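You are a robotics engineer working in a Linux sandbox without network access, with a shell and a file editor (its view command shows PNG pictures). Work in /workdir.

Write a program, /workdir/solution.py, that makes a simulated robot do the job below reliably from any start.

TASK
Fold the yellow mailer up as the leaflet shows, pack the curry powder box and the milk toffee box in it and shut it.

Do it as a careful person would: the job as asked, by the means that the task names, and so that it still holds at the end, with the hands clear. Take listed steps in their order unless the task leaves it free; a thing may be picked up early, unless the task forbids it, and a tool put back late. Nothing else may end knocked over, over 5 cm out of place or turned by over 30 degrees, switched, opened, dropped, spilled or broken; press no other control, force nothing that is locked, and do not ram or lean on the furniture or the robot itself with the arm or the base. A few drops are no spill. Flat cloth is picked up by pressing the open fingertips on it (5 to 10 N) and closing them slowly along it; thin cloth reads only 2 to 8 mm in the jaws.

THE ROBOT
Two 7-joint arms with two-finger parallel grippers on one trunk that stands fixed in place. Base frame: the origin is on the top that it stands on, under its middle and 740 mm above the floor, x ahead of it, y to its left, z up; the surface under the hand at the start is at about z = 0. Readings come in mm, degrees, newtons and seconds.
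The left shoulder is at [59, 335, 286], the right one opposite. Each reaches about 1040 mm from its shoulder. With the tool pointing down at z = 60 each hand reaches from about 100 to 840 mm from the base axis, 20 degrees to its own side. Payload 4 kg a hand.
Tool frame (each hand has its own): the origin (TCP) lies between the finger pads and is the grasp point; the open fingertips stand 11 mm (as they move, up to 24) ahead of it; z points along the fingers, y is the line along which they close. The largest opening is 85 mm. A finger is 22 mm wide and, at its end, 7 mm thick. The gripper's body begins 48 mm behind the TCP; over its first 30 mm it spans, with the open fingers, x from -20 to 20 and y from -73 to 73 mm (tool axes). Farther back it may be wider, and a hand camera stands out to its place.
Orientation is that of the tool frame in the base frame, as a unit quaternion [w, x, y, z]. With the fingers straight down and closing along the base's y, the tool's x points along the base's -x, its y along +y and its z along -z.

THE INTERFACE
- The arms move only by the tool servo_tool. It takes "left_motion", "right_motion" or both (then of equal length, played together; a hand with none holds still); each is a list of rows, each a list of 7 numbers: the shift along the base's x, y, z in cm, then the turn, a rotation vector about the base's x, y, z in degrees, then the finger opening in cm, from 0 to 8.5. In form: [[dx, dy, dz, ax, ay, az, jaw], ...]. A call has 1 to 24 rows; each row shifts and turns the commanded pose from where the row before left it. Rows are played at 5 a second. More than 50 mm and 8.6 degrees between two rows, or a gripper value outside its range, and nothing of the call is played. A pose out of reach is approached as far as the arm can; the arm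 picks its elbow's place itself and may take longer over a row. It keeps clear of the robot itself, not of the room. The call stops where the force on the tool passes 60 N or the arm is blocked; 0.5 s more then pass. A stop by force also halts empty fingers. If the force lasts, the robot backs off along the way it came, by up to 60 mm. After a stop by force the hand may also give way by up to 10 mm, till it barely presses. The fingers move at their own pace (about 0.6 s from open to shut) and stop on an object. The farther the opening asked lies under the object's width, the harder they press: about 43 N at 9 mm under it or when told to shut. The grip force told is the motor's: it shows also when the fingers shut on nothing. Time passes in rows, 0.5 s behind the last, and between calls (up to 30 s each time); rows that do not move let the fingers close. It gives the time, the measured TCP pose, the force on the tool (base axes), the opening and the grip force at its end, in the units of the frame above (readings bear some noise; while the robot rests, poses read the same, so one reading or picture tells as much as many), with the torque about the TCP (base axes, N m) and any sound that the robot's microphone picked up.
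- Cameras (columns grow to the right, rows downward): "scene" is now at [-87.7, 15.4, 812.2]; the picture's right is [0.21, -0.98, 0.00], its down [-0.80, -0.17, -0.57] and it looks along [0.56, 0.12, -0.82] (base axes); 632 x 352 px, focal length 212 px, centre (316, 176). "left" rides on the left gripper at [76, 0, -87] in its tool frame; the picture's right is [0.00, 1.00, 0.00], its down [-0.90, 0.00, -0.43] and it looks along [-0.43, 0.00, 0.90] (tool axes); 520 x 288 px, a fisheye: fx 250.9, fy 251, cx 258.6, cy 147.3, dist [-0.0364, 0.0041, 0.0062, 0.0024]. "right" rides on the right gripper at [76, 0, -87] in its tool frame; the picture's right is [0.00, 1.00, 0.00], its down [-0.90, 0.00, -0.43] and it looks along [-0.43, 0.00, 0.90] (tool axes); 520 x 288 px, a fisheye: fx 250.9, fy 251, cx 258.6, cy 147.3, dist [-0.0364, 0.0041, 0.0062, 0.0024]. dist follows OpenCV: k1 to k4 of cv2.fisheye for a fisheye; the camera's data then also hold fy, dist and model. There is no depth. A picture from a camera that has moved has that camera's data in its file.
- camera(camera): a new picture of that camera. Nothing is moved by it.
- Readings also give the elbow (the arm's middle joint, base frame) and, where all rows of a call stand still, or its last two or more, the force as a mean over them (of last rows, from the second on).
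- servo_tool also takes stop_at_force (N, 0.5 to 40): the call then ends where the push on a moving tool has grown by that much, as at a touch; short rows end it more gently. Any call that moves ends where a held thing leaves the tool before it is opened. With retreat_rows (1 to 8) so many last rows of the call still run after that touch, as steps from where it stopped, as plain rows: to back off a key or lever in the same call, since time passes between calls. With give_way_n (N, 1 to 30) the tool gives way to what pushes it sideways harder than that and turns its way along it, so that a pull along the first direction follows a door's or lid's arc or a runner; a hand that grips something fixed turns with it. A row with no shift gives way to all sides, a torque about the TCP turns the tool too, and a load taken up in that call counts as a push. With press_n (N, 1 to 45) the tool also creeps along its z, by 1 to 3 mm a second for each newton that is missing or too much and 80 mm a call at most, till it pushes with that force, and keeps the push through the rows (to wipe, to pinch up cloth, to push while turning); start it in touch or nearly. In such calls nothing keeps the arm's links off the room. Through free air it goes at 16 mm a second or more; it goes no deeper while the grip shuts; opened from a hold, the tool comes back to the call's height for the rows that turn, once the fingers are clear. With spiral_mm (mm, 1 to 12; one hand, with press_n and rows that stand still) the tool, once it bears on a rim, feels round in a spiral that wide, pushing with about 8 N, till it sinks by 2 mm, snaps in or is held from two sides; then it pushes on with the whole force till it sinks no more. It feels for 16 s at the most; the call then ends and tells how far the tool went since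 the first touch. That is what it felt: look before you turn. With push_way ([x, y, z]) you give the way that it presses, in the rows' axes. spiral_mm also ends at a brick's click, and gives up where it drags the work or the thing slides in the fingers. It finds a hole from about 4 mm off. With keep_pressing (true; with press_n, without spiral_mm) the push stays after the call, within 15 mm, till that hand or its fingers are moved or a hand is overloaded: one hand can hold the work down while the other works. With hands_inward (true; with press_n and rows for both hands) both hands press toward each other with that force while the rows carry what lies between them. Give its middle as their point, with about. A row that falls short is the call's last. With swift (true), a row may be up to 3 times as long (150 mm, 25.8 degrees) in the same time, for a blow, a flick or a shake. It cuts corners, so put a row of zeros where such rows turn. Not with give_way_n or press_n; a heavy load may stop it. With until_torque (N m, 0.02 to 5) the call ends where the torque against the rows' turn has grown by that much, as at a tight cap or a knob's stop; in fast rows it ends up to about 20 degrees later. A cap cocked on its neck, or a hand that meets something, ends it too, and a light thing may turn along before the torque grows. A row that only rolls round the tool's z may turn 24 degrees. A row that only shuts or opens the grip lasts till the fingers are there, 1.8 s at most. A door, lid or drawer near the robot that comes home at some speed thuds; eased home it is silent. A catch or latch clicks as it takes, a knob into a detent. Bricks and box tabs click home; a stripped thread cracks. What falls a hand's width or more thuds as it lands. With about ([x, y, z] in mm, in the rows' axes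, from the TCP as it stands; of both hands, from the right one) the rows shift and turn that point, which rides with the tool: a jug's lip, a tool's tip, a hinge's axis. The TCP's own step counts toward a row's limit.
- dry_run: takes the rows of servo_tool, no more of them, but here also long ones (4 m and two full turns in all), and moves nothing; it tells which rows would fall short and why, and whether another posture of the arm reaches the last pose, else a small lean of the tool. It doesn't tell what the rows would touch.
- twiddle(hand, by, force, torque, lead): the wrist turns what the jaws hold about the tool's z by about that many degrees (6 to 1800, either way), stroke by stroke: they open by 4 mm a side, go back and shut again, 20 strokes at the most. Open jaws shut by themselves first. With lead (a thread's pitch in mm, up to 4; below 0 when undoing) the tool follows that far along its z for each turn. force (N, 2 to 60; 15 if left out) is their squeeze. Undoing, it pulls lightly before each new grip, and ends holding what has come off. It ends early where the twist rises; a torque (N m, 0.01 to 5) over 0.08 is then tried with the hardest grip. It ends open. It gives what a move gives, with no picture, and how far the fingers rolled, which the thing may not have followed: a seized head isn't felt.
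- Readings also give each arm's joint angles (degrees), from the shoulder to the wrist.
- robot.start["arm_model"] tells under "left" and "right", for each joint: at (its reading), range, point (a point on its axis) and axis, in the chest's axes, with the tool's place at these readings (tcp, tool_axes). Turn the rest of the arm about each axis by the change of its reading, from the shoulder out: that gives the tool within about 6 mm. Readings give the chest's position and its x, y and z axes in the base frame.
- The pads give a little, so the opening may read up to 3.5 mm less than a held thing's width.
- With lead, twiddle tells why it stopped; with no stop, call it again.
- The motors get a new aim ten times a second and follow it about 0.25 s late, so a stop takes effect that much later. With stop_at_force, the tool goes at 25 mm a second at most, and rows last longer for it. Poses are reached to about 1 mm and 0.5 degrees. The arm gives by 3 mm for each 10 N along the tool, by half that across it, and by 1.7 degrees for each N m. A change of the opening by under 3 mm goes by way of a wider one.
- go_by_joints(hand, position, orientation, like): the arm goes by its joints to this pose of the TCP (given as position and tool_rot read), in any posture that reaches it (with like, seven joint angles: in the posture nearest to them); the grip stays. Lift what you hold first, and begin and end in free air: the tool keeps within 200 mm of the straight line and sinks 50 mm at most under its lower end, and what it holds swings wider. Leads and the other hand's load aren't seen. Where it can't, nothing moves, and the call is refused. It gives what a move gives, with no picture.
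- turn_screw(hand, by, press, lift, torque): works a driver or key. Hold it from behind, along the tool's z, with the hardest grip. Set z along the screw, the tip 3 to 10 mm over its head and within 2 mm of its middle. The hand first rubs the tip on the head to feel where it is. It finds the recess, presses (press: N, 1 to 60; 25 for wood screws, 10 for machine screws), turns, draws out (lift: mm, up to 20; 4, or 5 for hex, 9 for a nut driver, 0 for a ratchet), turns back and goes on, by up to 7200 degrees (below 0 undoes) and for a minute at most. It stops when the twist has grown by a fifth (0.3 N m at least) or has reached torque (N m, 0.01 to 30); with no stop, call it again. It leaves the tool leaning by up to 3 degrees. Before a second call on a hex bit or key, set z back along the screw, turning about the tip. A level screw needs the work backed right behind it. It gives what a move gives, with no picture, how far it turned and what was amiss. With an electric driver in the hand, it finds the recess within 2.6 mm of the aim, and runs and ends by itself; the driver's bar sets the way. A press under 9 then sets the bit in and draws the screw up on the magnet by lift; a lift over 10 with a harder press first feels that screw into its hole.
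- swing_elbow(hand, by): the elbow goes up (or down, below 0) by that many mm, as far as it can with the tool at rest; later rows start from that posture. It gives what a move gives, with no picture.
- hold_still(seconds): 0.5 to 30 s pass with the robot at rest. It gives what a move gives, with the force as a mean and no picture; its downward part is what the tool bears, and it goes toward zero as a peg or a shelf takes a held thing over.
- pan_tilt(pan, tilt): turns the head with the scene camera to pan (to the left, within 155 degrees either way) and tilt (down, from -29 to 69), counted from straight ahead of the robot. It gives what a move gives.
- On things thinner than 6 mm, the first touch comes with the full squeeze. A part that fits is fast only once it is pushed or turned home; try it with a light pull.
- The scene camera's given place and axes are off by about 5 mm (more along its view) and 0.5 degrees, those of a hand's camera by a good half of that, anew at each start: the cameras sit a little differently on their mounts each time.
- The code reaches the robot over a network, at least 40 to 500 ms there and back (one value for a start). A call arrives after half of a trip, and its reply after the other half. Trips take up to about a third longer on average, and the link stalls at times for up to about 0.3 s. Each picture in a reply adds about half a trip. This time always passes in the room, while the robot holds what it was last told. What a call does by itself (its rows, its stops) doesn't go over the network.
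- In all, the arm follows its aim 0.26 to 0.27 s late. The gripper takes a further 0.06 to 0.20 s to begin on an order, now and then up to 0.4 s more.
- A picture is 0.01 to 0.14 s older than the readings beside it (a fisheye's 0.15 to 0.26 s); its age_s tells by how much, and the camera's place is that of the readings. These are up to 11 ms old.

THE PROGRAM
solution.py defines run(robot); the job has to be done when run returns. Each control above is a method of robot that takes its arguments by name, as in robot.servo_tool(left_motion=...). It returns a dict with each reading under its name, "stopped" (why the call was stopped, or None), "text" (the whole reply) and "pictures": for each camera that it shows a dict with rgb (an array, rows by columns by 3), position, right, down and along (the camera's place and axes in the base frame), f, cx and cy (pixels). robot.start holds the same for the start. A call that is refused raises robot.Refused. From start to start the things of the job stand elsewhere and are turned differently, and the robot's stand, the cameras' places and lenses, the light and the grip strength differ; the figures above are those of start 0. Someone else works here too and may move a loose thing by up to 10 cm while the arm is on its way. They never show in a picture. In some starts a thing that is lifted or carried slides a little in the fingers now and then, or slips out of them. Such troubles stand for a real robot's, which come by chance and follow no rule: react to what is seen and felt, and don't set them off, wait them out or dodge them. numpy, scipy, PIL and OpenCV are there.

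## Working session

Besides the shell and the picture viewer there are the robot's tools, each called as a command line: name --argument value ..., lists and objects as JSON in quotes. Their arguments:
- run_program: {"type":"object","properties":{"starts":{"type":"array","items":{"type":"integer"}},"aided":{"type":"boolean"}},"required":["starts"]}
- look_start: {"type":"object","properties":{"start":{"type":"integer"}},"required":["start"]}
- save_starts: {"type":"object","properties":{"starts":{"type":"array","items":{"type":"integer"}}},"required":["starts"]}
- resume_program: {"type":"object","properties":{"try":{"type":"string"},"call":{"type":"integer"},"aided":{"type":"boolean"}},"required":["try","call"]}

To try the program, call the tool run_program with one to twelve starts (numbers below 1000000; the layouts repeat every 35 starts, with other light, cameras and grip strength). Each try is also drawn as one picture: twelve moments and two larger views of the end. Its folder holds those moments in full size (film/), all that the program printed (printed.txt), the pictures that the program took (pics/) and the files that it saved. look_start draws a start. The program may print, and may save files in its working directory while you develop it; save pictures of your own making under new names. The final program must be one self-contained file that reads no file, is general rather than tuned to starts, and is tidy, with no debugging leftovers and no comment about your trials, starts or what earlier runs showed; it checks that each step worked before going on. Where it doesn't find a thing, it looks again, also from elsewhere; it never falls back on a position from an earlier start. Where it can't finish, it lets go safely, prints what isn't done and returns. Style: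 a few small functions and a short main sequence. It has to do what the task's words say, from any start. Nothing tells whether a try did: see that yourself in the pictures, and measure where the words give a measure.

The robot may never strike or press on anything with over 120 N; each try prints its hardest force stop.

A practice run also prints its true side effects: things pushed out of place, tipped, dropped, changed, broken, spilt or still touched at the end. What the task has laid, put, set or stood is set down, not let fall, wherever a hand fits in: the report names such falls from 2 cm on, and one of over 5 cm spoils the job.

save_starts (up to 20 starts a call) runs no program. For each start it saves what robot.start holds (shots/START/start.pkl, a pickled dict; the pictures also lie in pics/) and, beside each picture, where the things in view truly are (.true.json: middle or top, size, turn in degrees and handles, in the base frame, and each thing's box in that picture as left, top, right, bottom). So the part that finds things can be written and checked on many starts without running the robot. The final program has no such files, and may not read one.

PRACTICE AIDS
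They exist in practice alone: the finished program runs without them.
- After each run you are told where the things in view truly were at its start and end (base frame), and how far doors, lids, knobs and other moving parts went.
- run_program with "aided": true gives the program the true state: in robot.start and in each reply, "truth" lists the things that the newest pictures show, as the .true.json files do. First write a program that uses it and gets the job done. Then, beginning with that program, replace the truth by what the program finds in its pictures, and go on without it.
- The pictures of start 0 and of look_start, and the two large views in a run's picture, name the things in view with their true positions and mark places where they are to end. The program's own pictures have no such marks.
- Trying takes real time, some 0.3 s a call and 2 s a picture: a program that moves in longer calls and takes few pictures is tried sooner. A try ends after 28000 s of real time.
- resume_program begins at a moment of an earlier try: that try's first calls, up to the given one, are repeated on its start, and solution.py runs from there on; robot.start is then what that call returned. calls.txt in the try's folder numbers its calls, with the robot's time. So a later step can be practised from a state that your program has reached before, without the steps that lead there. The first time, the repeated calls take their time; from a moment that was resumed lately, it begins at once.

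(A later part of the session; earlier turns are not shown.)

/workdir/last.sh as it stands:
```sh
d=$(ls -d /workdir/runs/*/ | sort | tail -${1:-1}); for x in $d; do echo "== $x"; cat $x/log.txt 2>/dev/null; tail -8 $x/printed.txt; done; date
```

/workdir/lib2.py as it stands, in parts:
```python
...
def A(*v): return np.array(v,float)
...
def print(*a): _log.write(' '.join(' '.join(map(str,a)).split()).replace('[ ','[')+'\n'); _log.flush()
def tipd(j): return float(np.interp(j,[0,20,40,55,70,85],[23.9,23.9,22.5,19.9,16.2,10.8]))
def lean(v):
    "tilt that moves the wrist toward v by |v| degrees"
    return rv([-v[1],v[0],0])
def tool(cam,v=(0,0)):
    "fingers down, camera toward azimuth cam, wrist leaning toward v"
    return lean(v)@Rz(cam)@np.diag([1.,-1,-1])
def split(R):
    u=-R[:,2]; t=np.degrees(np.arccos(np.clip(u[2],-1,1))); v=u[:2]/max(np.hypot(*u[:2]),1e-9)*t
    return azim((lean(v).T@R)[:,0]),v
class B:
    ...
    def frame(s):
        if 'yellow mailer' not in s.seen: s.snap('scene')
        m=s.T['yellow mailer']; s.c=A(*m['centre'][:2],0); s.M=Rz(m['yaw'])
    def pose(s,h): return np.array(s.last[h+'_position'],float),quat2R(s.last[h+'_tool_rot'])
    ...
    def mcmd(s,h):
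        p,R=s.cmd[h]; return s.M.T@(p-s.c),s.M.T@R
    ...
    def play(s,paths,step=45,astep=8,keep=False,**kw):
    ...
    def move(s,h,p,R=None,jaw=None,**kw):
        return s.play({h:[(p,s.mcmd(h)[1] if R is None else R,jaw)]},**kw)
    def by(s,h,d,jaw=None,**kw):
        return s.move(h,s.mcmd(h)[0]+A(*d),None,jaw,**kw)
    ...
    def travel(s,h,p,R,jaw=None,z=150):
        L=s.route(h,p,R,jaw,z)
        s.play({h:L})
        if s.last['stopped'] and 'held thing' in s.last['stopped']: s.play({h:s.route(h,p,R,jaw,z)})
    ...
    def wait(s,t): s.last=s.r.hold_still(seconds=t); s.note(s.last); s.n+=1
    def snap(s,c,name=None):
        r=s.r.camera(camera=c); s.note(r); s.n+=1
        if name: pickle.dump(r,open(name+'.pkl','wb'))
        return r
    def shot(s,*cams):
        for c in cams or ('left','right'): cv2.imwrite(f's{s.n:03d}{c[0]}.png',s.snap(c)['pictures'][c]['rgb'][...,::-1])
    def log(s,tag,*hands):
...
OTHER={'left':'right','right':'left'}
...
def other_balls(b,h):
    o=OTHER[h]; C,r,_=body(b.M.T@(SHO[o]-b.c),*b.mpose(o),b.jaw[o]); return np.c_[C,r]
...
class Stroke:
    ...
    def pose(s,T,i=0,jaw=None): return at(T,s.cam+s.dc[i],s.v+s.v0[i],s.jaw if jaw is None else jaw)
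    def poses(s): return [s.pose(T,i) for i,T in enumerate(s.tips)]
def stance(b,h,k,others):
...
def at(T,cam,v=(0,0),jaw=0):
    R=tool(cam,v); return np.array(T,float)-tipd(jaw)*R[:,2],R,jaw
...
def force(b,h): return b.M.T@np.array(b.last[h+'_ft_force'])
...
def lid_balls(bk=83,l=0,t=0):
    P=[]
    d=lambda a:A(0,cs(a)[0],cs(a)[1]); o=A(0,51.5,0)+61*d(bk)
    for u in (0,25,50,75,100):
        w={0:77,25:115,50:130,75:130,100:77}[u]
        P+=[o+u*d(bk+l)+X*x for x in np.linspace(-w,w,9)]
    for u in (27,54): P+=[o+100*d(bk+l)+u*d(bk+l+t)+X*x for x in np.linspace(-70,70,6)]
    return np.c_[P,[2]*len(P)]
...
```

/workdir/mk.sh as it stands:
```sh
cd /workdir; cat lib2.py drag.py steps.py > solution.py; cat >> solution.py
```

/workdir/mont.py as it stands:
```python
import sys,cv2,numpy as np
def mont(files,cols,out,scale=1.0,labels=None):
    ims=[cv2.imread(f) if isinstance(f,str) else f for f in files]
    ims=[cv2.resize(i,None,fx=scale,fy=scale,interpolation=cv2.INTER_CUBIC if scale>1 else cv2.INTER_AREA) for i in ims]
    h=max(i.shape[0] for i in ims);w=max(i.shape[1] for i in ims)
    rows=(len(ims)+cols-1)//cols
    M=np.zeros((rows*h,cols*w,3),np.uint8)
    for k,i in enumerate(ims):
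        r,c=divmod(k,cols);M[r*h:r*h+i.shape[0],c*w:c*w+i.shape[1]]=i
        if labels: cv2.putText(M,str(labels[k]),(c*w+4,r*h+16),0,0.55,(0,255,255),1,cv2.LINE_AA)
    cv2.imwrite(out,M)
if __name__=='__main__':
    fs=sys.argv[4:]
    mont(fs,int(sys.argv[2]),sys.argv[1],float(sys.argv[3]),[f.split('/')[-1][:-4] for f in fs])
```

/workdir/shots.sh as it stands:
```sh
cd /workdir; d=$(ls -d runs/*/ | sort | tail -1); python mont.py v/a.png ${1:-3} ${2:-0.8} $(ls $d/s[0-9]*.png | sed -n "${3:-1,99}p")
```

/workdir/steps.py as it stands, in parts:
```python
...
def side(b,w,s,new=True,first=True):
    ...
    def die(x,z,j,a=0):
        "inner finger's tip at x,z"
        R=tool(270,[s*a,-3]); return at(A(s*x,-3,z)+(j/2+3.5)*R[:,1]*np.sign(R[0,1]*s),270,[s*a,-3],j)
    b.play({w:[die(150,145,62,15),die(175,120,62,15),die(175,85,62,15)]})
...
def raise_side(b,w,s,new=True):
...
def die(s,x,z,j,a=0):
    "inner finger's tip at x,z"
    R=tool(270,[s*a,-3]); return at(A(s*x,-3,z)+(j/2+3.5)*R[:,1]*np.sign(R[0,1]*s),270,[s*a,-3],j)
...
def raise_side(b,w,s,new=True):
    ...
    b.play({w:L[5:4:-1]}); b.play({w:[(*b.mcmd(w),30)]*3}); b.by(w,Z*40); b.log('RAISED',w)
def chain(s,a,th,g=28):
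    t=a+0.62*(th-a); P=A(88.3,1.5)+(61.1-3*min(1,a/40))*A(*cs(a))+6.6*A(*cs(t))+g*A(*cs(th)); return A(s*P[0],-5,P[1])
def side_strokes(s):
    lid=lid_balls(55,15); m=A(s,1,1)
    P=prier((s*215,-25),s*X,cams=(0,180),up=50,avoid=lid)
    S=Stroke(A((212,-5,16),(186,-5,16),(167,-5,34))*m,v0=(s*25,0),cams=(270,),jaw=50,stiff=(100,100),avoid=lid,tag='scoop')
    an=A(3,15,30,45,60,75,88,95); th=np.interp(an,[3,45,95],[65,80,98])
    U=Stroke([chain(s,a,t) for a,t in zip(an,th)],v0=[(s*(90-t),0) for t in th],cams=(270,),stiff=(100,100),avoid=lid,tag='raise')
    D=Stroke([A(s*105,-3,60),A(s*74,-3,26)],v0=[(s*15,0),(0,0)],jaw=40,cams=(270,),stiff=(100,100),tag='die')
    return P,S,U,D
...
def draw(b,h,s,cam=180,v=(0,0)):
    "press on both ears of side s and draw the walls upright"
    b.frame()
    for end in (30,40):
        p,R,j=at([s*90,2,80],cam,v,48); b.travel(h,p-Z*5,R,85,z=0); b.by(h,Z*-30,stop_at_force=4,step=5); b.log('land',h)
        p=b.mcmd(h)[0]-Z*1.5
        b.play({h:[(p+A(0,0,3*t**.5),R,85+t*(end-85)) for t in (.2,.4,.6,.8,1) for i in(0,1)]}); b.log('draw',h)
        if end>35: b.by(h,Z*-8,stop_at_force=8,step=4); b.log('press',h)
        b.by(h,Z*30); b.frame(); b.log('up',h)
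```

resume_program --try "048_start12" --call 166 --aided true

```text
start 12: the program ran to its end; ended at 409 s after 64 calls; force stops 1, the hardest at 60 N; side effects: parcel is still touched; picture: runs/052_start12/film.png
truly, at the start (base frame, mm): yellow mailer middle [466.0, 427.0, 2.0], turned -174.0 degrees; curry powder box middle [843.0, 416.0, 9.0], turned 21.0 degrees; yellow mailer inside top [466.0, 423.0, 3.0], turned -174.0 degrees; milk toffee box middle [213.0, 219.0, 9.0], turned -95.0 degrees; leaflet middle [530.0, 46.0, 133.0], turned 180.0 degrees; yellow mailer front wall middle [457.0, 509.0, 2.0], turned to 0.0 degrees (shut 90.0, open 0.0); yellow mailer right front ear middle [350.0, 496.0, 2.0], turned to -0.0 degrees (shut 90.0, open 0.0); yellow mailer right outer wall middle [348.0, 414.0, 2.0], turned to -0.0 degrees (shut 90.0, open 0.0); yellow mailer right wall top middle [314.0, 411.0, 2.0], turned to -0.0 degrees (shut 90.0, open 0.0); yellow mailer back wall middle [475.0, 346.0, 2.0], turned to -0.0 degrees (shut 90.0, open 0.0); yellow mailer right back ear middle [368.0, 336.0, 2.0], turned to 0.0 degrees (shut 90.0, open 0.0); yellow mailer right inner wall middle [281.0, 407.0, 2.0], turned to -0.0 degrees (shut 90.0, open 0.0); yellow mailer left front ear middle [564.0, 519.0, 2.0], turned to -0.0 degrees (shut 90.0, open 0.0); yellow mailer left outer wall middle [584.0, 440.0, 2.0], turned to -0.0 degrees (shut 90.0, open 0.0); yellow mailer left back ear middle [581.0, 359.0, 2.0], turned to 0.0 degrees (shut 90.0, open 0.0); yellow mailer left wall top middle [618.0, 444.0, 2.0], turned to -0.0 degrees (shut 90.0, open 0.0)
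truly, at the end (base frame, mm): yellow mailer middle [364.0, 366.0, 2.0], turned -109.0 degrees; curry powder box middle [843.0, 416.0, 9.0], turned 21.0 degrees; yellow mailer inside top [368.0, 365.0, 3.0], turned -109.0 degrees; milk toffee box middle [201.0, -59.0, 9.0], turned -95.0 degrees; yellow mailer left inner wall middle [399.0, 464.0, 71.0], turned to 71.4 degrees (shut 90.0, open 0.0); yellow mailer right front ear middle [296.0, 296.0, 37.0], turned to 80.4 degrees (shut 90.0, open 0.0); yellow mailer right back ear middle [377.0, 267.0, 37.0], turned to 77.3 degrees (shut 90.0, open 0.0); yellow mailer front wall middle [305.0, 387.0, 30.0], turned to 69.1 degrees (shut 90.0, open 0.0); yellow mailer back wall middle [426.0, 345.0, 29.0], turned to 62.9 degrees (shut 90.0, open 0.0); yellow mailer right outer wall middle [325.0, 254.0, 2.0], turned to 0.4 degrees (shut 90.0, open 0.0); yellow mailer left wall top middle [407.0, 487.0, 52.0], turned to 25.5 degrees (shut 90.0, open 0.0); yellow mailer left front ear middle [355.0, 464.0, 37.0], turned to 79.4 degrees (shut 90.0, open 0.0); yellow mailer left back ear middle [436.0, 435.0, 38.0], turned to 79.4 degrees (shut 90.0, open 0.0); yellow mailer left outer wall middle [400.0, 468.0, 25.0], turned to 50.5 degrees (shut 90.0, open 0.0); yellow mailer left lid wing middle [484.0, 429.0, 104.0], turned to -0.7 degrees (shut 90.0, open 0.0); yellow mailer right wall top middle [314.0, 222.0, 2.0], turned to 0.5 degrees (shut 90.0, open 0.0)
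truly, parts that move: yellow mailer front wall turns from 90 (shut) to 0 (open) degrees: 0 at the start, 0 to 76 on the way, 69.1 at the end; yellow mailer right front ear turns from 90 (shut) to 0 (open) degrees: -0 at the start, -0 to 80.6 on the way, 80.4 at the end; yellow mailer right outer wall turns from 90 (shut) to 0 (open) degrees: -0 at the start, -0 to 3.3 on the way, 0.4 at the end; yellow mailer right wall top turns from 90 (shut) to 0 (open) degrees: -0 at the start, -0 to 0.7 on the way, 0.5 at the end; yellow mailer back wall turns from 90 (shut) to 0 (open) degrees: -0 at the start, -0 to 78.7 on the way, 62.9 at the end; yellow mailer right back ear turns from 90 (shut) to 0 (open) degrees: 0 at the start, 0 to 77.4 on the way, 77.3 at the end; yellow mailer right inner wall turns from 90 (shut) to 0 (open) degrees: -0 at the start, -0 to -0 on the way, -0 at the end; yellow mailer left front ear turns from 90 (shut) to 0 (open) degrees: -0 at the start, -0 to 98.5 on the way, 79.4 at the end
```

```bash
cd /workdir && ./last.sh | cut -c1-130 | grep -v "^st \| up L\[-2"| head -60; ./shots.sh 3 0.8 2>/dev/null
```

```text
== /workdir/runs/052_start12/
1 START | F=58 rfe=81 rbe=77 B=52 lbe=79 lfe=79
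4 land L[-91 3 63] f[1 0 1] j85.2 | lbe=77 F=59
5 draw L[-91 3 55] f[-1 -1 6] j30.0 | lfe=77 F=76 B=78 Lid=9
6 up L[-91 3 82] f[0 1 0] j30.0 | B=68 Lid=12
8 land L[-90 2 63] f[0 0 1] j85.1 | lbe=75
9 draw L[-91 5 56] f[-1 2 7] j40.4 | lbe=72 lfe=75 B=79 Lid=7
10 press L[-92 6 56] f[1 0 4] j40.2 | lbe=69 lfe=73 B=76 Lid=11
11 up L[-91 6 85] f[0 0 0] j40.2 | B=68
17 touch L[-233 -25 0] f[1 0 1] |
22 edge L[-226 -25 0] f[-10 0 2] |
32 rel L[-235 -25 52] f[-1 0 0] | li=16 lt=-0
35 scoop L[-187 -6 15] f[-1 0 0] j49.8 |
36 scoop L[-166 -5 34] f[-1 0 1] j49.8 | li=28 lt=7 lo=7
37 pinch L[-164 -5 30] f[3 0 0] j2.9 | li=42 lt=13 lo=10
38 raise L[-158 -6 46] f[5 -1 -3] j2.9 | li=35 lt=9 lo=24 | m[-1.9 -0.6 2. ] yaw-108
39 raise L[-135 -6 73] f[4 -1 -6] j2.9 | li=22 lt=4 F=74 lo=53 | m[-1.9 -0.6 2. ] yaw-108
40 raise L[-105 -7 92] f[1 0 -7] j2.9 | li=13 lt=-0 F=71 B=64 lo=76 lfe=84 lbe=82 ro=3 | m[-2.9 -0.9 5. ] yaw-108 tilt2
41 raise L[-82 -6 95] f[-4 -2 -8] j3.2 | li=5 lt=-2 lo=93 lfe=98 lbe=96 | m[-3.2 0. 6. ] yaw-109 tilt3
>> stopped in row 1 (right hand): the force on the tool passed its limit at 60 N (the readings are from after the stop); the comma
43 HARD L[-106 -5 95] f[0 1 -1] j30.1 | li=19 lt=1 lo=67 lfe=80 ro=0 lbe=79
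STOP stopped in row 1 (right hand): the force on the tool passed its limit at 60 N (the readings are from
44 RAISED L[-105 -6 135] f[0 -1 -1] j30.1 |
46 over L[-139 0 93] f[-1 1 -1] j55.0 | li=27 lt=5
47 over L[-100 -3 95] f[1 1 0] j55.0 | li=25 lo=88 lfe=89 lbe=89
48 over L[-86 -4 85] f[-1 -1 1] j55.0 | li=36 lt=10 lo=91 lfe=92 lbe=92
49 over L[-80 -2 71] f[-1 -1 2] j55.2 | lt=15 li=53
50 over L[-77 -2 62] f[0 1 2] j50.7 | li=72 lfe=90 lbe=90
51 over L[-74 -4 54] f[0 -1 1] j42.5 | lt=12 li=93
52 over L[-75 -2 46] f[0 0 2] j37.3 | lt=11 li=112 lo=88 lbe=88
53 over L[-75 -3 39] f[0 0 1] j51.7 | li=117 lt=8 lo=86 lfe=88 | m[-2.2 0.3 2. ] yaw-108
>> stopped in row 2 (left hand): the held thing left the tool; the commanded pose is now the measured one
STOP stopped in row 2 (left hand): the held thing left the tool; the commanded pose is now the measured o
54 over L[-76 -3 34] f[0 1 2] j36.5 | li=128 lo=89 | m[-4.1 -0.3 2. ] yaw-109
56 shut L[-82 -3 29] f[1 -1 8] j24.3 | lt=28 lfe=90 lbe=90 | m[-5.4 0.4 2. ] yaw-109
57 shut L[-85 -3 28] f[2 1 9] j20.1 | li=125 lt=36 | m[-5.4 0.4 2. ] yaw-109
58 shut L[-87 -2 28] f[-1 0 5] j16.1 | lt=44 | m[-5.4 0.4 2. ] yaw-109
59 shut L[-87 -2 28] f[-2 -1 4] j10.6 | lt=52 | m[-3.8 1.9 2. ] yaw-108
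62 open L[-86 -2 26] f[1 1 0] j30.4 | li=113 lt=37 F=69 | m[-9.8 1. 2. ] yaw-109
63 SIDE L[-87 -2 97] f[0 0 0] j30.4 | li=72 lt=26 lfe=80 lbe=80 lo=50 | m[-10.1 2. 2. ] yaw-109
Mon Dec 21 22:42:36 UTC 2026
```

```bash
cd /workdir && ls runs/052_start12/*.png runs/051_start12/*.png; python -c "
import cv2,numpy as np,glob
L=[]
for f in sorted(glob.glob('runs/052_start12/s*.png'))[:3]+sorted(glob.glob('runs/051_start12/s*.png'))[:1]:
    a=cv2.imread(f)[60:288,130:430]; a=cv2.resize(a,None,fx=2.1,fy=2.1,interpolation=cv2.INTER_CUBIC); L.append((255*(a/255.)**0.6).astype('uint8'))
cv2.imwrite('v/b.png',np.vstack([np.hstack(L[:2]),np.hstack(L[2:])]))
"
```

```text
runs/051_start12/film.png
runs/051_start12/s042l.png
runs/051_start12/s043r.png
runs/052_start12/film.png
runs/052_start12/s054l.png
runs/052_start12/s059l.png
runs/052_start12/s063l.png
```

View /workdir/v/b.png

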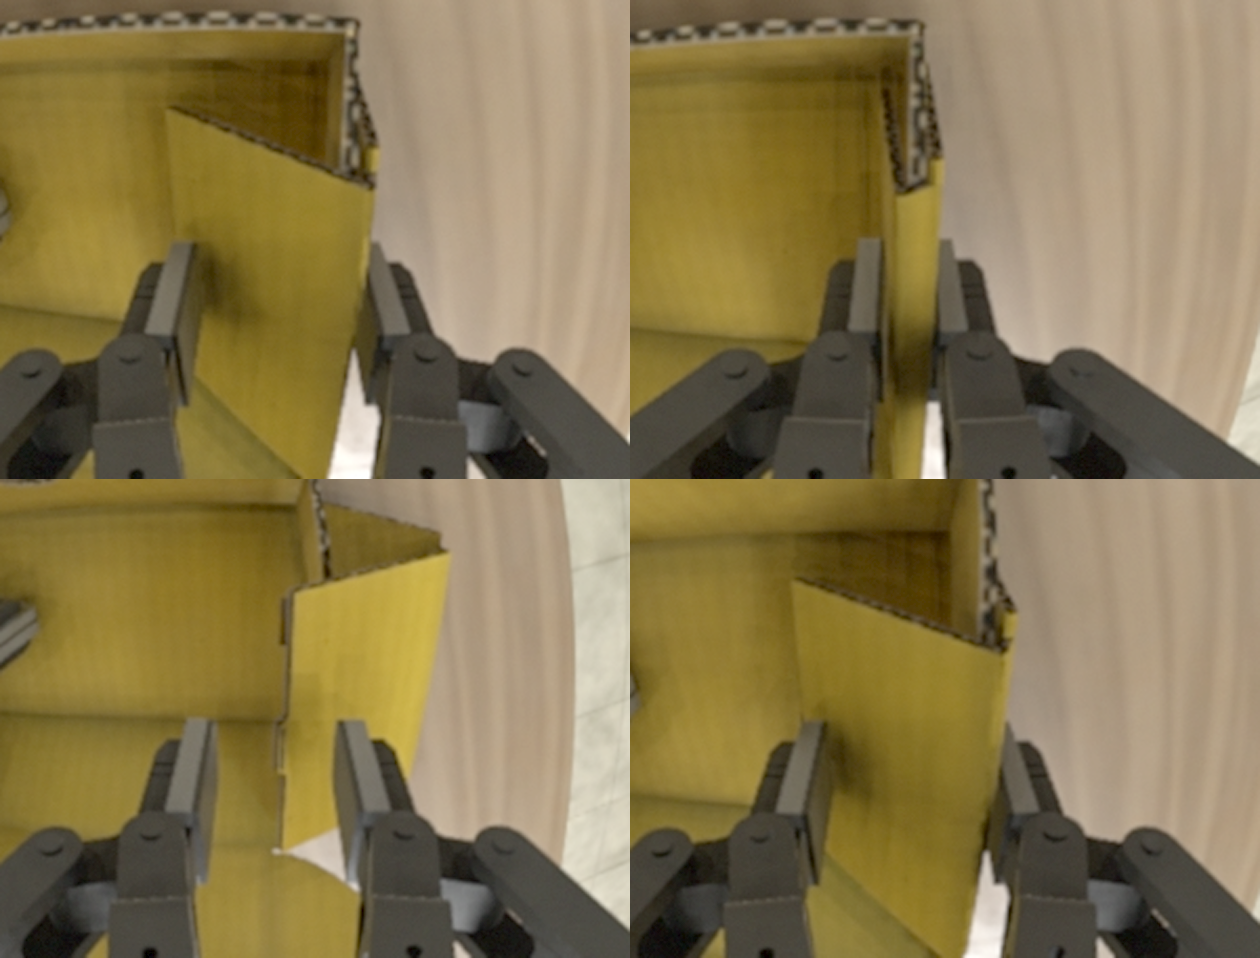

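```bash
cd /workdir && sed -i 's/def chain(s,a,th,g=28)/def chain(s,a,th,g=28,k=0)/; s/P=A(88.3,1.5)+(61.1-3\*min(1,a\/40))\*A(\*cs(a))+6.6\*A(\*cs(t))+g\*A(\*cs(th))/P=A(88.3,1.5)+61.1*A(*cs(a))+6.6*A(*cs(t))+(g-9*min(1,a\/15))*A(*cs(th))/' steps.py && cat >> steps.py <<'E'
def roll(b,w,s,first=True):
    b.play({w:[die(s,150,145,55,25),die(s,180,125,55,25),die(s,180,100,55,25)]}); b.frame()
    Q=[(110,106,55,25),(72,109,55,25),(58,98,55,25),(51,83,55,25),(50,72,50,25),(52,62,42,20),(53,52,38,14),(56,44,35,7),(62,37,29,0),(68,33,23,0),(74,30,16,0)]
    for i in (slice(0,4),slice(4,7),slice(7,8),slice(8,9),slice(9,10),slice(10,11)):
        b.play({w:[die(s,*q) for q in Q[i]]},step=8); b.log('over',w)
        if np.linalg.norm(force(b,w))>25: b.shot(); raise SystemExit
    b.play({w:[die(s,81.3,30,0)]*3}); b.log('shut',w)
    o=OTHER[w]
    if first:
        b.by(o,Z*5); b.by(o,Z*100); b.frame(); m=A(-s,1,1)
        K=Stroke(A((160,20,90),(165,125,45),(60,120,40),(60,60,45))*m,v0=(-s*10,25),cams=range(0,360,45),stiff=(1,3),tag='pushB',avoid=lid_balls(55,15))
        F=Stroke(A((50,-110,45),(50,-60,45))*m,v0=(0,-10),stiff=(1,3),tag='pushF')
        for k in (K,F): stance(b,o,k,other_balls(b,o)); print(k.txt)
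        L=K.poses(); b.travel(o,*L[0],z=100); b.play({o:L[1:3]})
        for y in (85,75,68,63,59): b.play({o:[K.pose(A(-s*60,y,45))]},step=8); b.log('pushB',o,w)
        b.play({o:L[2::-1]}); b.log('rel',o,w)
        L=F.poses(); b.travel(o,*L[0],z=90)
        for y in (85,75,68,63,59): b.play({o:[F.pose(A(-s*50,-y,45))]},step=8); b.log('pushF',o,w)
        b.play({o:L[:1]}); b.log('rel',o,w); b.shot(w)
    for i in range(4): b.by(w,Z*-2.5); b.log('down',w)
    b.shot(w)
    for i in range(2): b.play({w:[die(s,66.8,26,30)]*2})
    b.log('open',w); b.by(w,Z*70); b.log('SIDE',w); b.shot(w)
E
cat > run2.txt <<'E'
def run(robot):
    b=B(robot); b.jaw={'left':0,'right':0}; b.snap('scene'); b.frame(); b.log('START')
    raise_side(b,'left',-1,False); roll(b,'left',-1)
E
./mk.sh < run2.txt
```

```text
(no output)
```

resume_program --try "048_start12" --call 166 --aided true

```text
start 12: the program ran to its end; ended at 368 s after 41 calls; force stops 0; side effects: parcel is still touched; parcel left side is still touched; parcel left inner is still touched; picture: runs/053_start12/film.png
truly, at the start (base frame, mm): yellow mailer middle [466.0, 427.0, 2.0], turned -174.0 degrees; curry powder box middle [843.0, 416.0, 9.0], turned 21.0 degrees; yellow mailer inside top [466.0, 423.0, 3.0], turned -174.0 degrees; milk toffee box middle [213.0, 219.0, 9.0], turned -95.0 degrees; leaflet middle [530.0, 46.0, 133.0], turned 180.0 degrees; yellow mailer front wall middle [457.0, 509.0, 2.0], turned to 0.0 degrees (shut 90.0, open 0.0); yellow mailer right front ear middle [350.0, 496.0, 2.0], turned to -0.0 degrees (shut 90.0, open 0.0); yellow mailer right outer wall middle [348.0, 414.0, 2.0], turned to -0.0 degrees (shut 90.0, open 0.0); yellow mailer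 right wall top middle [314.0, 411.0, 2.0], turned to -0.0 degrees (shut 90.0, open 0.0); yellow mailer back wall middle [475.0, 346.0, 2.0], turned to -0.0 degrees (shut 90.0, open 0.0); yellow mailer right back ear middle [368.0, 336.0, 2.0], turned to 0.0 degrees (shut 90.0, open 0.0); yellow mailer right inner wall middle [281.0, 407.0, 2.0], turned to -0.0 degrees (shut 90.0, open 0.0); yellow mailer left front ear middle [564.0, 519.0, 2.0], turned to -0.0 degrees (shut 90.0, open 0.0); yellow mailer left outer wall middle [584.0, 440.0, 2.0], turned to -0.0 degrees (shut 90.0, open 0.0); yellow mailer left back ear middle [581.0, 359.0, 2.0], turned to 0.0 degrees (shut 90.0, open 0.0); yellow mailer left wall top middle [618.0, 444.0, 2.0], turned to -0.0 degrees (shut 90.0, open 0.0)
truly, at the end (base frame, mm): yellow mailer middle [361.0, 358.0, 2.0], turned -109.0 degrees; curry powder box middle [843.0, 416.0, 9.0], turned 21.0 degrees; yellow mailer inside top [364.0, 357.0, 3.0], turned -109.0 degrees; milk toffee box middle [201.0, -59.0, 9.0], turned -95.0 degrees; yellow mailer left wall top middle [389.0, 441.0, 66.0], turned to 28.5 degrees (shut 90.0, open 0.0); yellow mailer left inner wall middle [382.0, 422.0, 45.0], turned to 114.1 degrees (shut 90.0, open 0.0); yellow mailer left outer wall middle [389.0, 442.0, 32.0], turned to 88.7 degrees (shut 90.0, open 0.0); yellow mailer left front ear middle [343.0, 454.0, 38.0], turned to 88.7 degrees (shut 90.0, open 0.0); yellow mailer left back ear middle [436.0, 423.0, 38.0], turned to 88.4 degrees (shut 90.0, open 0.0); yellow mailer front wall middle [297.0, 380.0, 27.0], turned to 58.2 degrees (shut 90.0, open 0.0); yellow mailer right front ear middle [287.0, 290.0, 38.0], turned to 80.5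 degrees (shut 90.0, open 0.0); yellow mailer right back ear middle [380.0, 257.0, 38.0], turned to 77.4 degrees (shut 90.0, open 0.0); yellow mailer back wall middle [427.0, 336.0, 26.0], turned to 53.5 degrees (shut 90.0, open 0.0); yellow mailer right outer wall middle [322.0, 245.0, 2.0], turned to 0.2 degrees (shut 90.0, open 0.0); yellow mailer left lid wing middle [494.0, 418.0, 97.0], turned to 0.2 degrees (shut 90.0, open 0.0); yellow mailer right wall top middle [311.0, 213.0, 2.0], turned to 0.6 degrees (shut 90.0, open 0.0)
truly, parts that move: yellow mailer front wall turns from 90 (shut) to 0 (open) degrees: 0 at the start, 0 to 58.2 on the way, 58.2 at the end; yellow mailer right front ear turns from 90 (shut) to 0 (open) degrees: -0 at the start, -0 to 80.6 on the way, 80.5 at the end; yellow mailer right outer wall turns from 90 (shut) to 0 (open) degrees: -0 at the start, -0 to 0.2 on the way, 0.2 at the end; yellow mailer right wall top turns from 90 (shut) to 0 (open) degrees: -0 at the start, -0 to 0.7 on the way, 0.6 at the end; yellow mailer back wall turns from 90 (shut) to 0 (open) degrees: -0 at the start, -0 to 53.5 on the way, 53.5 at the end; yellow mailer right back ear turns from 90 (shut) to 0 (open) degrees: 0 at the start, 0 to 77.4 on the way, 77.4 at the end; yellow mailer right inner wall turns from 90 (shut) to 0 (open) degrees: -0 at the start, -0 to -0 on the way, -0 at the end; yellow mailer left front ear turns from 90 (shut) to 0 (open) degrees: -0 at the start, -0 to 102.8 on the way, 88.7 at the end
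```

```bash
cd /workdir && ./last.sh | cut -c1-150 | grep -v " up L\[-2"| sed -n '/pinch/,$p' | head -60; ./shots.sh 3 0.8 2>/dev/null
```

```text
25 pinch L[-163 -5 31] f[3 1 1] j2.9 | li=41 lt=12 lo=11
26 raise L[-159 -5 41] f[-3 3 1] j2.9 | li=39 lo=19 | m[-1.9 -0.6 2. ] yaw-108
27 raise L[-137 -6 70] f[-2 -2 1] j2.9 | li=26 lt=6 lo=48 | m[-1.9 -0.6 2. ] yaw-108
28 raise L[-104 -6 85] f[-1 -2 -1] j2.9 | li=13 lt=-0 lo=78 lfe=82 lbe=81 | m[-1.9 -0.6 2. ] yaw-108
29 raise L[-80 -6 86] f[-2 -3 -3] j3.2 | li=4 lt=-3 lo=97 lfe=103 lbe=101 | m[-1.9 -0.6 2. ] yaw-108
32 RAISED L[-104 -4 126] f[0 0 -1] j30.2 | li=19 lt=1 lfe=79 lbe=79 lo=47 | m[-1.9 -0.6 2. ] yaw-109
34 over L[-79 -1 72] f[1 0 2] j55.4 | lt=14 li=51 lo=92 lfe=93 lbe=92
35 over L[-74 -1 48] f[0 -1 2] j37.5 | lt=12 li=107 lo=89 lfe=89 lbe=89
36 over L[-75 -1 44] f[2 0 2] j35.2 | li=118
37 over L[-75 -1 42] f[9 -1 10] j31.6 | lt=19 li=116
38 over L[-76 -1 41] f[13 0 20] j29.8 | lt=23
39 over L[-77 -1 39] f[17 -1 24] j28.8 | lt=27 li=115
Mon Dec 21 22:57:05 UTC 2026
```

```bash
cd /workdir && cat > run2.txt <<'E'
def run(robot):
    b=B(robot); b.jaw={'left':0,'right':0}; b.snap('scene'); b.frame(); b.log('START'); w='left'
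    b.by(w,Z*20)
    for y in (-70,-62,-55,-50,-44,-36,-28,36,44,52,58,66):
        b.travel(w,*at([-90,y,74],180,(0,-5)),z=0); b.by(w,Z*-24,stop_at_force=2,step=1); b.wait(0.5); b.log('probe',w); b.move(w,at([-90,y,76],180,(0,-5))[0])
E
./mk.sh < run2.txt
```

```text
(no output)
```

resume_program --try "048_start12" --call 166 --aided true

```text
start 12: the program ran to its end; ended at 392 s after 50 calls; force stops 0; side effects: parcel is still touched; picture: runs/054_start12/film.png
truly, at the start (base frame, mm): yellow mailer middle [466.0, 427.0, 2.0], turned -174.0 degrees; curry powder box middle [843.0, 416.0, 9.0], turned 21.0 degrees; yellow mailer inside top [466.0, 423.0, 3.0], turned -174.0 degrees; milk toffee box middle [213.0, 219.0, 9.0], turned -95.0 degrees; leaflet middle [530.0, 46.0, 133.0], turned 180.0 degrees; yellow mailer front wall middle [457.0, 509.0, 2.0], turned to 0.0 degrees (shut 90.0, open 0.0); yellow mailer right front ear middle [350.0, 496.0, 2.0], turned to -0.0 degrees (shut 90.0, open 0.0); yellow mailer right outer wall middle [348.0, 414.0, 2.0], turned to -0.0 degrees (shut 90.0, open 0.0); yellow mailer right wall top middle [314.0, 411.0, 2.0], turned to -0.0 degrees (shut 90.0, open 0.0); yellow mailer back wall middle [475.0, 346.0, 2.0], turned to -0.0 degrees (shut 90.0, open 0.0); yellow mailer right back ear middle [368.0, 336.0, 2.0], turned to 0.0 degrees (shut 90.0, open 0.0); yellow mailer right inner wall middle [281.0, 407.0, 2.0], turned to -0.0 degrees (shut 90.0, open 0.0); yellow mailer left front ear middle [564.0, 519.0, 2.0], turned to -0.0 degrees (shut 90.0, open 0.0); yellow mailer left outer wall middle [584.0, 440.0, 2.0], turned to -0.0 degrees (shut 90.0, open 0.0); yellow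 mailer left back ear middle [581.0, 359.0, 2.0], turned to 0.0 degrees (shut 90.0, open 0.0); yellow mailer left wall top middle [618.0, 444.0, 2.0], turned to -0.0 degrees (shut 90.0, open 0.0)
truly, at the end (base frame, mm): yellow mailer middle [360.0, 357.0, 2.0], turned -109.0 degrees; curry powder box middle [843.0, 416.0, 9.0], turned 21.0 degrees; yellow mailer inside top [364.0, 356.0, 3.0], turned -109.0 degrees; milk toffee box middle [201.0, -59.0, 9.0], turned -95.0 degrees; yellow mailer left lid wing middle [495.0, 417.0, 95.0], turned to 0.2 degrees (shut 90.0, open 0.0); yellow mailer left back ear middle [438.0, 426.0, 38.0], turned to 77.4 degrees (shut 90.0, open 0.0); yellow mailer front wall middle [296.0, 379.0, 27.0], turned to 57.7 degrees (shut 90.0, open 0.0); yellow mailer right front ear middle [286.0, 288.0, 38.0], turned to 80.5 degrees (shut 90.0, open 0.0); yellow mailer right back ear middle [381.0, 255.0, 38.0], turned to 77.4 degrees (shut 90.0, open 0.0); yellow mailer back wall middle [427.0, 335.0, 26.0], turned to 52.0 degrees (shut 90.0, open 0.0); yellow mailer right outer wall middle [322.0, 244.0, 2.0], turned to 0.2 degrees (shut 90.0, open 0.0); yellow mailer lid middle [464.0, 322.0, 95.0], turned to 14.0 degrees (shut 90.0, open 0.0); yellow mailer left outer wall middle [398.0, 470.0, 2.0], turned to 0.0 degrees (shut 90.0, open 0.0); yellow mailer right wall top middle [312.0, 212.0, 2.0], turned to 0.6 degrees (shut 90.0, open 0.0); yellow mailer left front ear middle [343.0, 458.0, 38.0], turned to 76.1 degrees (shut 90.0, open 0.0); yellow mailer left wall top middle [409.0, 502.0, 2.0], turned to 0.0 degrees (shut 90.0, open 0.0)
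truly, parts that move: yellow mailer front wall turns from 90 (shut) to 0 (open) degrees: 0 at the start, 0 to 59 on the way, 57.7 at the end; yellow mailer right front ear turns from 90 (shut) to 0 (open) degrees: -0 at the start, -0 to 80.6 on the way, 80.5 at the end; yellow mailer right outer wall turns from 90 (shut) to 0 (open) degrees: -0 at the start, -0 to 0.2 on the way, 0.2 at the end; yellow mailer right wall top turns from 90 (shut) to 0 (open) degrees: -0 at the start, -0 to 0.7 on the way, 0.6 at the end; yellow mailer back wall turns from 90 (shut) to 0 (open) degrees: -0 at the start, -0 to 52.1 on the way, 52 at the end; yellow mailer right back ear turns from 90 (shut) to 0 (open) degrees: 0 at the start, 0 to 77.4 on the way, 77.4 at the end; yellow mailer right inner wall turns from 90 (shut) to 0 (open) degrees: -0 at the start, -0 to -0 on the way, -0 at the end; yellow mailer left front ear turns from 90 (shut) to 0 (open) degrees: -0 at the start, -0 to 79.4 on the way, 76.1 at the end
```

```bash
cd /workdir && ./last.sh | cut -c1-150 | head -30
```

```text
== /workdir/runs/054_start12/
1 START | F=58 rfe=81 rbe=77 B=52 lbe=79 lfe=79
5 probe L[-89 -70 60] f[-1 0 -1] | Lid=14
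9 probe L[-91 -61 62] f[-1 0 -1] | lfe=78
13 probe L[-89 -54 62] f[0 0 0] |
17 probe L[-90 -49 63] f[0 0 0] |
21 probe L[-90 -45 62] f[0 0 1] |
25 probe L[-89 -36 63] f[0 1 0] |
29 probe L[-89 -27 58] f[0 0 0] | lfe=76
33 probe L[-90 36 61] f[0 0 1] | B=50 | m[-1.9 -0.6 2. ] yaw-108
37 probe L[-90 45 65] f[0 0 0] | | m[-1.9 -0.6 2. ] yaw-108
41 probe L[-90 52 64] f[-1 0 0] | | m[-1.9 -0.6 2. ] yaw-108
45 probe L[-90 58 63] f[0 0 0] | lbe=77 | m[-1.9 -0.6 2. ] yaw-109
49 probe L[-89 67 62] f[-1 -1 0] | B=52 | m[-1.9 -0.6 2. ] yaw-109
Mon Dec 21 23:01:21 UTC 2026
```

```bash
cd /workdir && sed -i 's/an=A(3,15,30,45,60,75,88,95); th=np.interp(an,\[3,45,95\],\[65,80,98\])/an=A(3,15,30,45,60,72,80,87); th=np.interp(an,[3,45,87],[65,80,100])/; s/    for end in (30,40):/    for end in (30,):/' steps.py && cat > run2.txt <<'E'
def run(robot):
    b=B(robot); b.jaw={'left':0,'right':0}; b.snap('scene'); b.frame(); b.log('START')
    b.by('left',Z*20); draw(b,'left',-1); b.by('left',Z*20); raise_side(b,'left',-1,False); roll(b,'left',-1)
E
sed -i 's/if np.linalg.norm(force(b,w))>25: b.shot()/if np.linalg.norm(force(b,w))>35: b.shot()/' steps.py; ./mk.sh < run2.txt
```

```text
(no output)
```

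resume_program --try "048_start12" --call 166 --aided true

```text
start 12: the program ran to its end; ended at 441 s after 74 calls; force stops 0; side effects: parcel left side is still touched; parcel left inner is still touched; parcel front is still touched; picture: runs/055_start12/film.png
truly, at the start (base frame, mm): yellow mailer middle [466.0, 427.0, 2.0], turned -174.0 degrees; curry powder box middle [843.0, 416.0, 9.0], turned 21.0 degrees; yellow mailer inside top [466.0, 423.0, 3.0], turned -174.0 degrees; milk toffee box middle [213.0, 219.0, 9.0], turned -95.0 degrees; leaflet middle [530.0, 46.0, 133.0], turned 180.0 degrees; yellow mailer front wall middle [457.0, 509.0, 2.0], turned to 0.0 degrees (shut 90.0, open 0.0); yellow mailer right front ear middle [350.0, 496.0, 2.0], turned to -0.0 degrees (shut 90.0, open 0.0); yellow mailer right outer wall middle [348.0, 414.0, 2.0], turned to -0.0 degrees (shut 90.0, open 0.0); yellow mailer right wall top middle [314.0, 411.0, 2.0], turned to -0.0 degrees (shut 90.0, open 0.0); yellow mailer back wall middle [475.0, 346.0, 2.0], turned to -0.0 degrees (shut 90.0, open 0.0); yellow mailer right back ear middle [368.0, 336.0, 2.0], turned to 0.0 degrees (shut 90.0, open 0.0); yellow mailer right inner wall middle [281.0, 407.0, 2.0], turned to -0.0 degrees (shut 90.0, open 0.0); yellow mailer left front ear middle [564.0, 519.0, 2.0], turned to -0.0 degrees (shut 90.0, open 0.0); yellow mailer left outer wall middle [584.0, 440.0, 2.0], turned to -0.0 degrees (shut 90.0, open 0.0); yellow mailer left back ear middle [581.0, 359.0, 2.0], turned to 0.0 degrees (shut 90.0, open 0.0); yellow mailer left wall top middle [618.0, 444.0, 2.0], turned to -0.0 degrees (shut 90.0, open 0.0)
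truly, at the end (base frame, mm): yellow mailer middle [330.0, 386.0, 59.0], turned -113.0 degrees; curry powder box middle [843.0, 416.0, 9.0], turned 21.0 degrees; milk toffee box middle [201.0, -59.0, 9.0], turned -95.0 degrees; yellow mailer left wall top middle [412.0, 442.0, 104.0], turned to 41.3 degrees (shut 90.0, open 0.0); yellow mailer left outer wall middle [388.0, 456.0, 85.0], turned to 88.2 degrees (shut 90.0, open 0.0); yellow mailer right front ear middle [300.0, 298.0, 97.0], turned to 80.4 degrees (shut 90.0, open 0.0); yellow mailer right outer wall middle [284.0, 277.0, 47.0], turned to 1.8 degrees (shut 90.0, open 0.0); yellow mailer front wall middle [320.0, 383.0, 123.0], turned to 77.9 degrees (shut 90.0, open 0.0); yellow mailer right wall top middle [272.0, 246.0, 44.0], turned to 0.4 degrees (shut 90.0, open 0.0); yellow mailer back wall middle [387.0, 366.0, 18.0], turned to 58.6 degrees (shut 90.0, open 0.0); yellow mailer right back ear middle [348.0, 283.0, 31.0], turned to 77.2 degrees (shut 90.0, open 0.0); yellow mailer right inner wall middle [260.0, 215.0, 41.0], turned to 0.1 degrees (shut 90.0, open 0.0); yellow mailer left lid wing middle [500.0, 425.0, 34.0], turned to 0.1 degrees (shut 90.0, open 0.0); yellow mailer lid middle [460.0, 334.0, 23.0], turned to 0.1 degrees (shut 90.0, open 0.0); yellow mailer right lid wing middle [421.0, 244.0, 18.0], turned to 14.7 degrees (shut 90.0, open 0.0); yellow mailer tuck flap middle [531.0, 303.0, 27.0], turned to -1.3 degrees (shut 90.0, open 0.0)
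truly, parts that move: yellow mailer front wall turns from 90 (shut) to 0 (open) degrees: 0 at the start, 0 to 78.6 on the way, 77.9 at the end; yellow mailer right front ear turns from 90 (shut) to 0 (open) degrees: -0 at the start, -0 to 80.6 on the way, 80.4 at the end; yellow mailer right outer wall turns from 90 (shut) to 0 (open) degrees: -0 at the start, -0 to 1.8 on the way, 1.8 at the end; yellow mailer right wall top turns from 90 (shut) to 0 (open) degrees: -0 at the start, -0 to 0.7 on the way, 0.4 at the end; yellow mailer back wall turns from 90 (shut) to 0 (open) degrees: -0 at the start, -0 to 78.1 on the way, 58.6 at the end; yellow mailer right back ear turns from 90 (shut) to 0 (open) degrees: 0 at the start, 0 to 77.4 on the way, 77.2 at the end; yellow mailer right inner wall turns from 90 (shut) to 0 (open) degrees: -0 at the start, -0 to 0.1 on the way, 0.1 at the end; yellow mailer left front ear turns from 90 (shut) to 0 (open) degrees: -0 at the start, -0 to 91.1 on the way, 89 at the end
```

```bash
cd /workdir && ./last.sh | cut -c1-150 | grep -v " up L\[-2"| sed -n '/pinch/,$p' | head -60; ./shots.sh 3 0.8 2>/dev/null
```

```text
30 pinch L[-162 -5 30] f[3 -1 1] j3.1 | li=37 lt=17 lo=10
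31 raise L[-159 -6 39] f[-4 1 1] j3.1 | li=35 lo=18
32 raise L[-137 -6 68] f[-2 -2 0] j3.1 | li=22 lt=11 lo=47
33 raise L[-104 -7 84] f[-1 -1 -3] j3.1 | li=12 lt=5 F=73 B=67 lo=76 lfe=84 lbe=83
34 raise L[-87 -6 86] f[-1 -2 -4] j3.1 | li=8 lt=3 lo=89 lfe=89 lbe=89
37 RAISED L[-108 -6 126] f[0 -1 0] j30.2 | li=16 lt=6 lfe=79 lbe=79
39 over L[-79 -2 71] f[-1 1 3] j55.0 | lt=21 li=47 lfe=91 lbe=91
40 over L[-75 -2 47] f[0 -1 2] j38.9 | li=100 lfe=89
41 over L[-76 -3 41] f[2 0 0] j34.6 | lt=18 li=116 lbe=89
42 over L[-79 -3 37] f[4 -2 1] j29.5 | li=127
43 over L[-79 -3 34] f[6 1 3] j24.6 | lt=28 li=125
44 over L[-81 -3 32] f[9 0 9] j20.1 | lt=36
45 shut L[-83 -3 32] f[6 0 2] j15.6 | lt=44
st pushB r cam 225 lean [-5. -5.] bad 23 room=12 card=7
st pushF r cam 45 lean [20. 5.] bad 0 other=25
51 pushB R[59 98 54] f[14 9 12] L[-89 -6 32] f[-13 -6 1] j14.7 | lt=49 li=122 rw=33 | m[-5.4 3.4 5. ] yaw-105 tilt2
52 pushB R[52 92 58] f[29 16 17] L[-96 -9 31] f[-23 -13 0] j15.1 | lo=91 lfe=91 rw=35 lbe=91 Lid=15 F=75 | m[-11.4 -0.7 7. ] yaw-106 tilt4
>> stopped in row 4 (right hand): the arm was blocked; the commanded pose is now the measured one
STOP stopped in row 4 (right hand): the arm was blocked; the commanded pose is now the measured one
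53 pushB R[53 81 59] f[4 2 0] L[-99 -13 32] f[-4 0 2] j16.3 | lt=44 rw=30 Lid=11 | m[-15.7 -9.6 8. ] yaw-109 tilt4
54 pushB R[56 74 58] f[13 10 11] L[-102 -15 32] f[-10 -7 0] j14.0 | lt=48 rw=33 | m[-17.6 -13.5 7. ] yaw-109 tilt3
55 pushB R[52 70 56] f[21 15 16] L[-107 -18 32] f[-18 -12 0] j14.0 | Lid=13 | m[-22.9 -16.4 6. ] yaw-110 tilt3
56 rel R[170 -6 70] f[0 0 -1] L[-97 -12 31] f[0 0 0] j9.1 | lt=56 | m[-11.3 -10.2 3. ] yaw-109 tilt1
>> right hand out of reach, approached as far as the arm can: row 7 (row 7: the arm would meet the other arm; short by 5.0 mm and 6.0 degrees)
59 pushF R[50 -86 44] f[1 -2 0] L[-97 -11 32] f[-1 1 -1] j9.2 | F=78 B=65 | m[-11.9 -8.3 3. ] yaw-108 tilt1
60 pushF R[51 -79 44] f[1 -5 -1] L[-98 -10 32] f[-1 4 1] j9.5 | | m[-13.6 -3.6 3. ] yaw-106 tilt1
61 pushF R[51 -73 44] f[3 -6 1] L[-99 -9 32] f[-4 6 0] j10.1 | | m[-14.5 -0.8 3. ] yaw-105
62 pushF R[53 -68 44] f[3 -7 0] L[-100 -9 32] f[-3 7 0] j10.3 | | m[-15.5 2.1 3. ] yaw-103 tilt1
63 pushF R[52 -65 44] f[4 -8 0] L[-101 -9 32] f[-4 8 0] j10.8 | | m[-15.8 3. 3. ] yaw-102 tilt1
64 rel R[50 -109 45] f[0 0 0] L[-97 -12 32] f[0 1 0] j9.1 | Lid=-0 | m[-11.6 -9.3 3. ] yaw-109 tilt1
66 down L[-85 -3 31] f[-3 -1 11] j9.1 |
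67 down L[-85 -3 31] f[0 -3 18] j9.1 |
68 down L[-85 -3 31] f[0 -3 22] j9.1 |
69 down L[-85 -3 31] f[0 -3 30] j9.1 |
72 open L[-86 -3 26] f[0 0 0] j30.4 | li=109 lt=43 lo=89 lfe=89 lbe=89 | m[-9.2 -1. 2. ] yaw-110
73 SIDE L[-85 -3 96] f[0 0 0] j30.2 | lt=41 li=105 ro=2 B=59 | m[-14.5 -37.8 59. ] yaw-113 tilt55
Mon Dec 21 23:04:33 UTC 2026
```

```bash
cd /workdir && cat >> steps.py <<'E'
def brace(b,h,s,z0=16):
    "pinch the ends of both ears of side s and press them down"
    b.frame(); P=lambda z,j,x=88:at([s*x,1,z],270,(s*5,-4),j)
    b.travel(h,*P(85,36,91),z=0); b.play({h:[P(z0,36,91)]}); b.log('astride',h); b.play({h:[P(z0,15,89)]+[P(z0,0)]*4}); b.log('pinch',h)
    for z in (12,8,5): b.play({h:[P(z,0)]}); b.log('down',h)
    b.by(h,Z*-4,stop_at_force=8,step=2); b.log('braced',h); b.shot(h)
def roll(b,w,s,first=True):
    b.play({w:[die(s,150,145,55,25),die(s,180,125,55,25),die(s,180,100,55,25)]}); b.frame()
    Q=[(110,106,55,25),(72,109,55,25),(58,98,55,25),(51,83,55,25),(50,72,50,25),(52,62,42,20),(53,52,38,14),(56,44,35,7),(62,35,29,0),(68,30,23,0),(74,28,16,0)]
    for i in (slice(0,4),slice(4,7),slice(7,8),slice(8,9),slice(9,10),slice(10,11)):
        b.play({w:[die(s,*q) for q in Q[i]]},step=8); b.log('over',w)
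        if np.linalg.norm(force(b,w))>35: b.shot(); raise SystemExit
    b.play({w:[die(s,81.3,28,0)]*3}); b.log('shut',w)
    for i in range(3): b.by(w,Z*-2); b.log('down',w)
    b.shot(w)
    for i in range(2): b.play({w:[die(s,69.8,26,24)]*2})
    b.log('open',w); b.by(w,Z*70); b.log('SIDE',w); b.shot(w)
E
sed -i 's/R=tool(270,\[s\*a,-3\]); return at(A(s\*x,-3,z)+(j\/2+3.5)\*R\[:,1\]\*np.sign(R\[0,1\]\*s),270,\[s\*a,-3\],j)/R=tool(270,[s*a,-6]); return at(A(s*x,-3,z)+(j\/2+3.5)*R[:,1]*np.sign(R[0,1]*s),270,[s*a,-6],j)/' steps.py
cat > run2.txt <<'E'
def run(robot):
    b=B(robot); b.jaw={'left':0,'right':0}; b.snap('scene'); b.frame(); b.log('START')
    b.by('left',[-60,0,30]); b.by('right',Z*5); b.by('right',Z*90); draw(b,'right',1,round(split(b.mcmd('right')[1])[0]/180)*180); brace(b,'right',1); raise_side(b,'left',-1,False); roll(b,'left',-1)
E
./mk.sh < run2.txt
```

```text
(no output)
```

resume_program --try "048_start12" --call 166 --aided true

```text
start 12: the program ran to its end; ended at 420 s after 70 calls; force stops 0; side effects: parcel right front ear is still touched; parcel right back ear is still touched; picture: runs/056_start12/film.png
truly, at the start (base frame, mm): yellow mailer middle [466.0, 427.0, 2.0], turned -174.0 degrees; curry powder box middle [843.0, 416.0, 9.0], turned 21.0 degrees; yellow mailer inside top [466.0, 423.0, 3.0], turned -174.0 degrees; milk toffee box middle [213.0, 219.0, 9.0], turned -95.0 degrees; leaflet middle [530.0, 46.0, 133.0], turned 180.0 degrees; yellow mailer front wall middle [457.0, 509.0, 2.0], turned to 0.0 degrees (shut 90.0, open 0.0); yellow mailer right front ear middle [350.0, 496.0, 2.0], turned to -0.0 degrees (shut 90.0, open 0.0); yellow mailer right outer wall middle [348.0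, 414.0, 2.0], turned to -0.0 degrees (shut 90.0, open 0.0); yellow mailer right wall top middle [314.0, 411.0, 2.0], turned to -0.0 degrees (shut 90.0, open 0.0); yellow mailer back wall middle [475.0, 346.0, 2.0], turned to -0.0 degrees (shut 90.0, open 0.0); yellow mailer right back ear middle [368.0, 336.0, 2.0], turned to 0.0 degrees (shut 90.0, open 0.0); yellow mailer right inner wall middle [281.0, 407.0, 2.0], turned to -0.0 degrees (shut 90.0, open 0.0); yellow mailer left front ear middle [564.0, 519.0, 2.0], turned to -0.0 degrees (shut 90.0, open 0.0); yellow mailer left outer wall middle [584.0, 440.0, 2.0], turned to -0.0 degrees (shut 90.0, open 0.0); yellow mailer left back ear middle [581.0, 359.0, 2.0], turned to 0.0 degrees (shut 90.0, open 0.0); yellow mailer left wall top middle [618.0, 444.0, 2.0], turned to -0.0 degrees (shut 90.0, open 0.0)
truly, at the end (base frame, mm): yellow mailer middle [349.0, 357.0, 7.0], turned -102.0 degrees; curry powder box middle [843.0, 416.0, 9.0], turned 21.0 degrees; yellow mailer inside top [353.0, 357.0, 8.0], turned -102.0 degrees; milk toffee box middle [201.0, -59.0, 9.0], turned -95.0 degrees; yellow mailer right front ear middle [296.0, 279.0, 35.0], turned to 89.1 degrees (shut 90.0, open 0.0); yellow mailer right back ear middle [372.0, 262.0, 37.0], turned to 85.8 degrees (shut 90.0, open 0.0); yellow mailer left inner wall middle [369.0, 452.0, 79.0], turned to 70.1 degrees (shut 90.0, open 0.0); yellow mailer right outer wall middle [325.0, 241.0, 2.0], turned to 3.3 degrees (shut 90.0, open 0.0); yellow mailer left wall top middle [374.0, 479.0, 65.0], turned to 33.8 degrees (shut 90.0, open 0.0); yellow mailer right wall top middle [318.0, 208.0, 2.0], turned to 0.8 degrees (shut 90.0, open 0.0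); yellow mailer left front ear middle [331.0, 450.0, 45.0], turned to 79.5 degrees (shut 90.0, open 0.0); yellow mailer left outer wall middle [370.0, 461.0, 37.0], turned to 51.0 degrees (shut 90.0, open 0.0); yellow mailer left back ear middle [408.0, 434.0, 47.0], turned to 79.5 degrees (shut 90.0, open 0.0); yellow mailer left lid wing middle [450.0, 432.0, 118.0], turned to 0.2 degrees (shut 90.0, open 0.0); yellow mailer right inner wall middle [312.0, 176.0, 2.0], turned to 0.5 degrees (shut 90.0, open 0.0); yellow mailer front wall middle [291.0, 367.0, 36.0], turned to 76.5 degrees (shut 90.0, open 0.0)
truly, parts that move: yellow mailer front wall turns from 90 (shut) to 0 (open) degrees: 0 at the start, 0 to 81.5 on the way, 76.5 at the end; yellow mailer right front ear turns from 90 (shut) to 0 (open) degrees: -0 at the start, -0 to 107.5 on the way, 89.1 at the end; yellow mailer right outer wall turns from 90 (shut) to 0 (open) degrees: -0 at the start, -0 to 7.2 on the way, 3.3 at the end; yellow mailer right wall top turns from 90 (shut) to 0 (open) degrees: -0 at the start, -0 to 0.8 on the way, 0.8 at the end; yellow mailer back wall turns from 90 (shut) to 0 (open) degrees: -0 at the start, -0 to 78.4 on the way, 67.9 at the end; yellow mailer right back ear turns from 90 (shut) to 0 (open) degrees: 0 at the start, 0 to 107.1 on the way, 85.8 at the end; yellow mailer right inner wall turns from 90 (shut) to 0 (open) degrees: -0 at the start, -0 to 0.5 on the way, 0.5 at the end; yellow mailer left front ear turns from 90 (shut) to 0 (open) degrees: -0 at the start, -0 to 117.4 on the way, 79.5 at the end
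```

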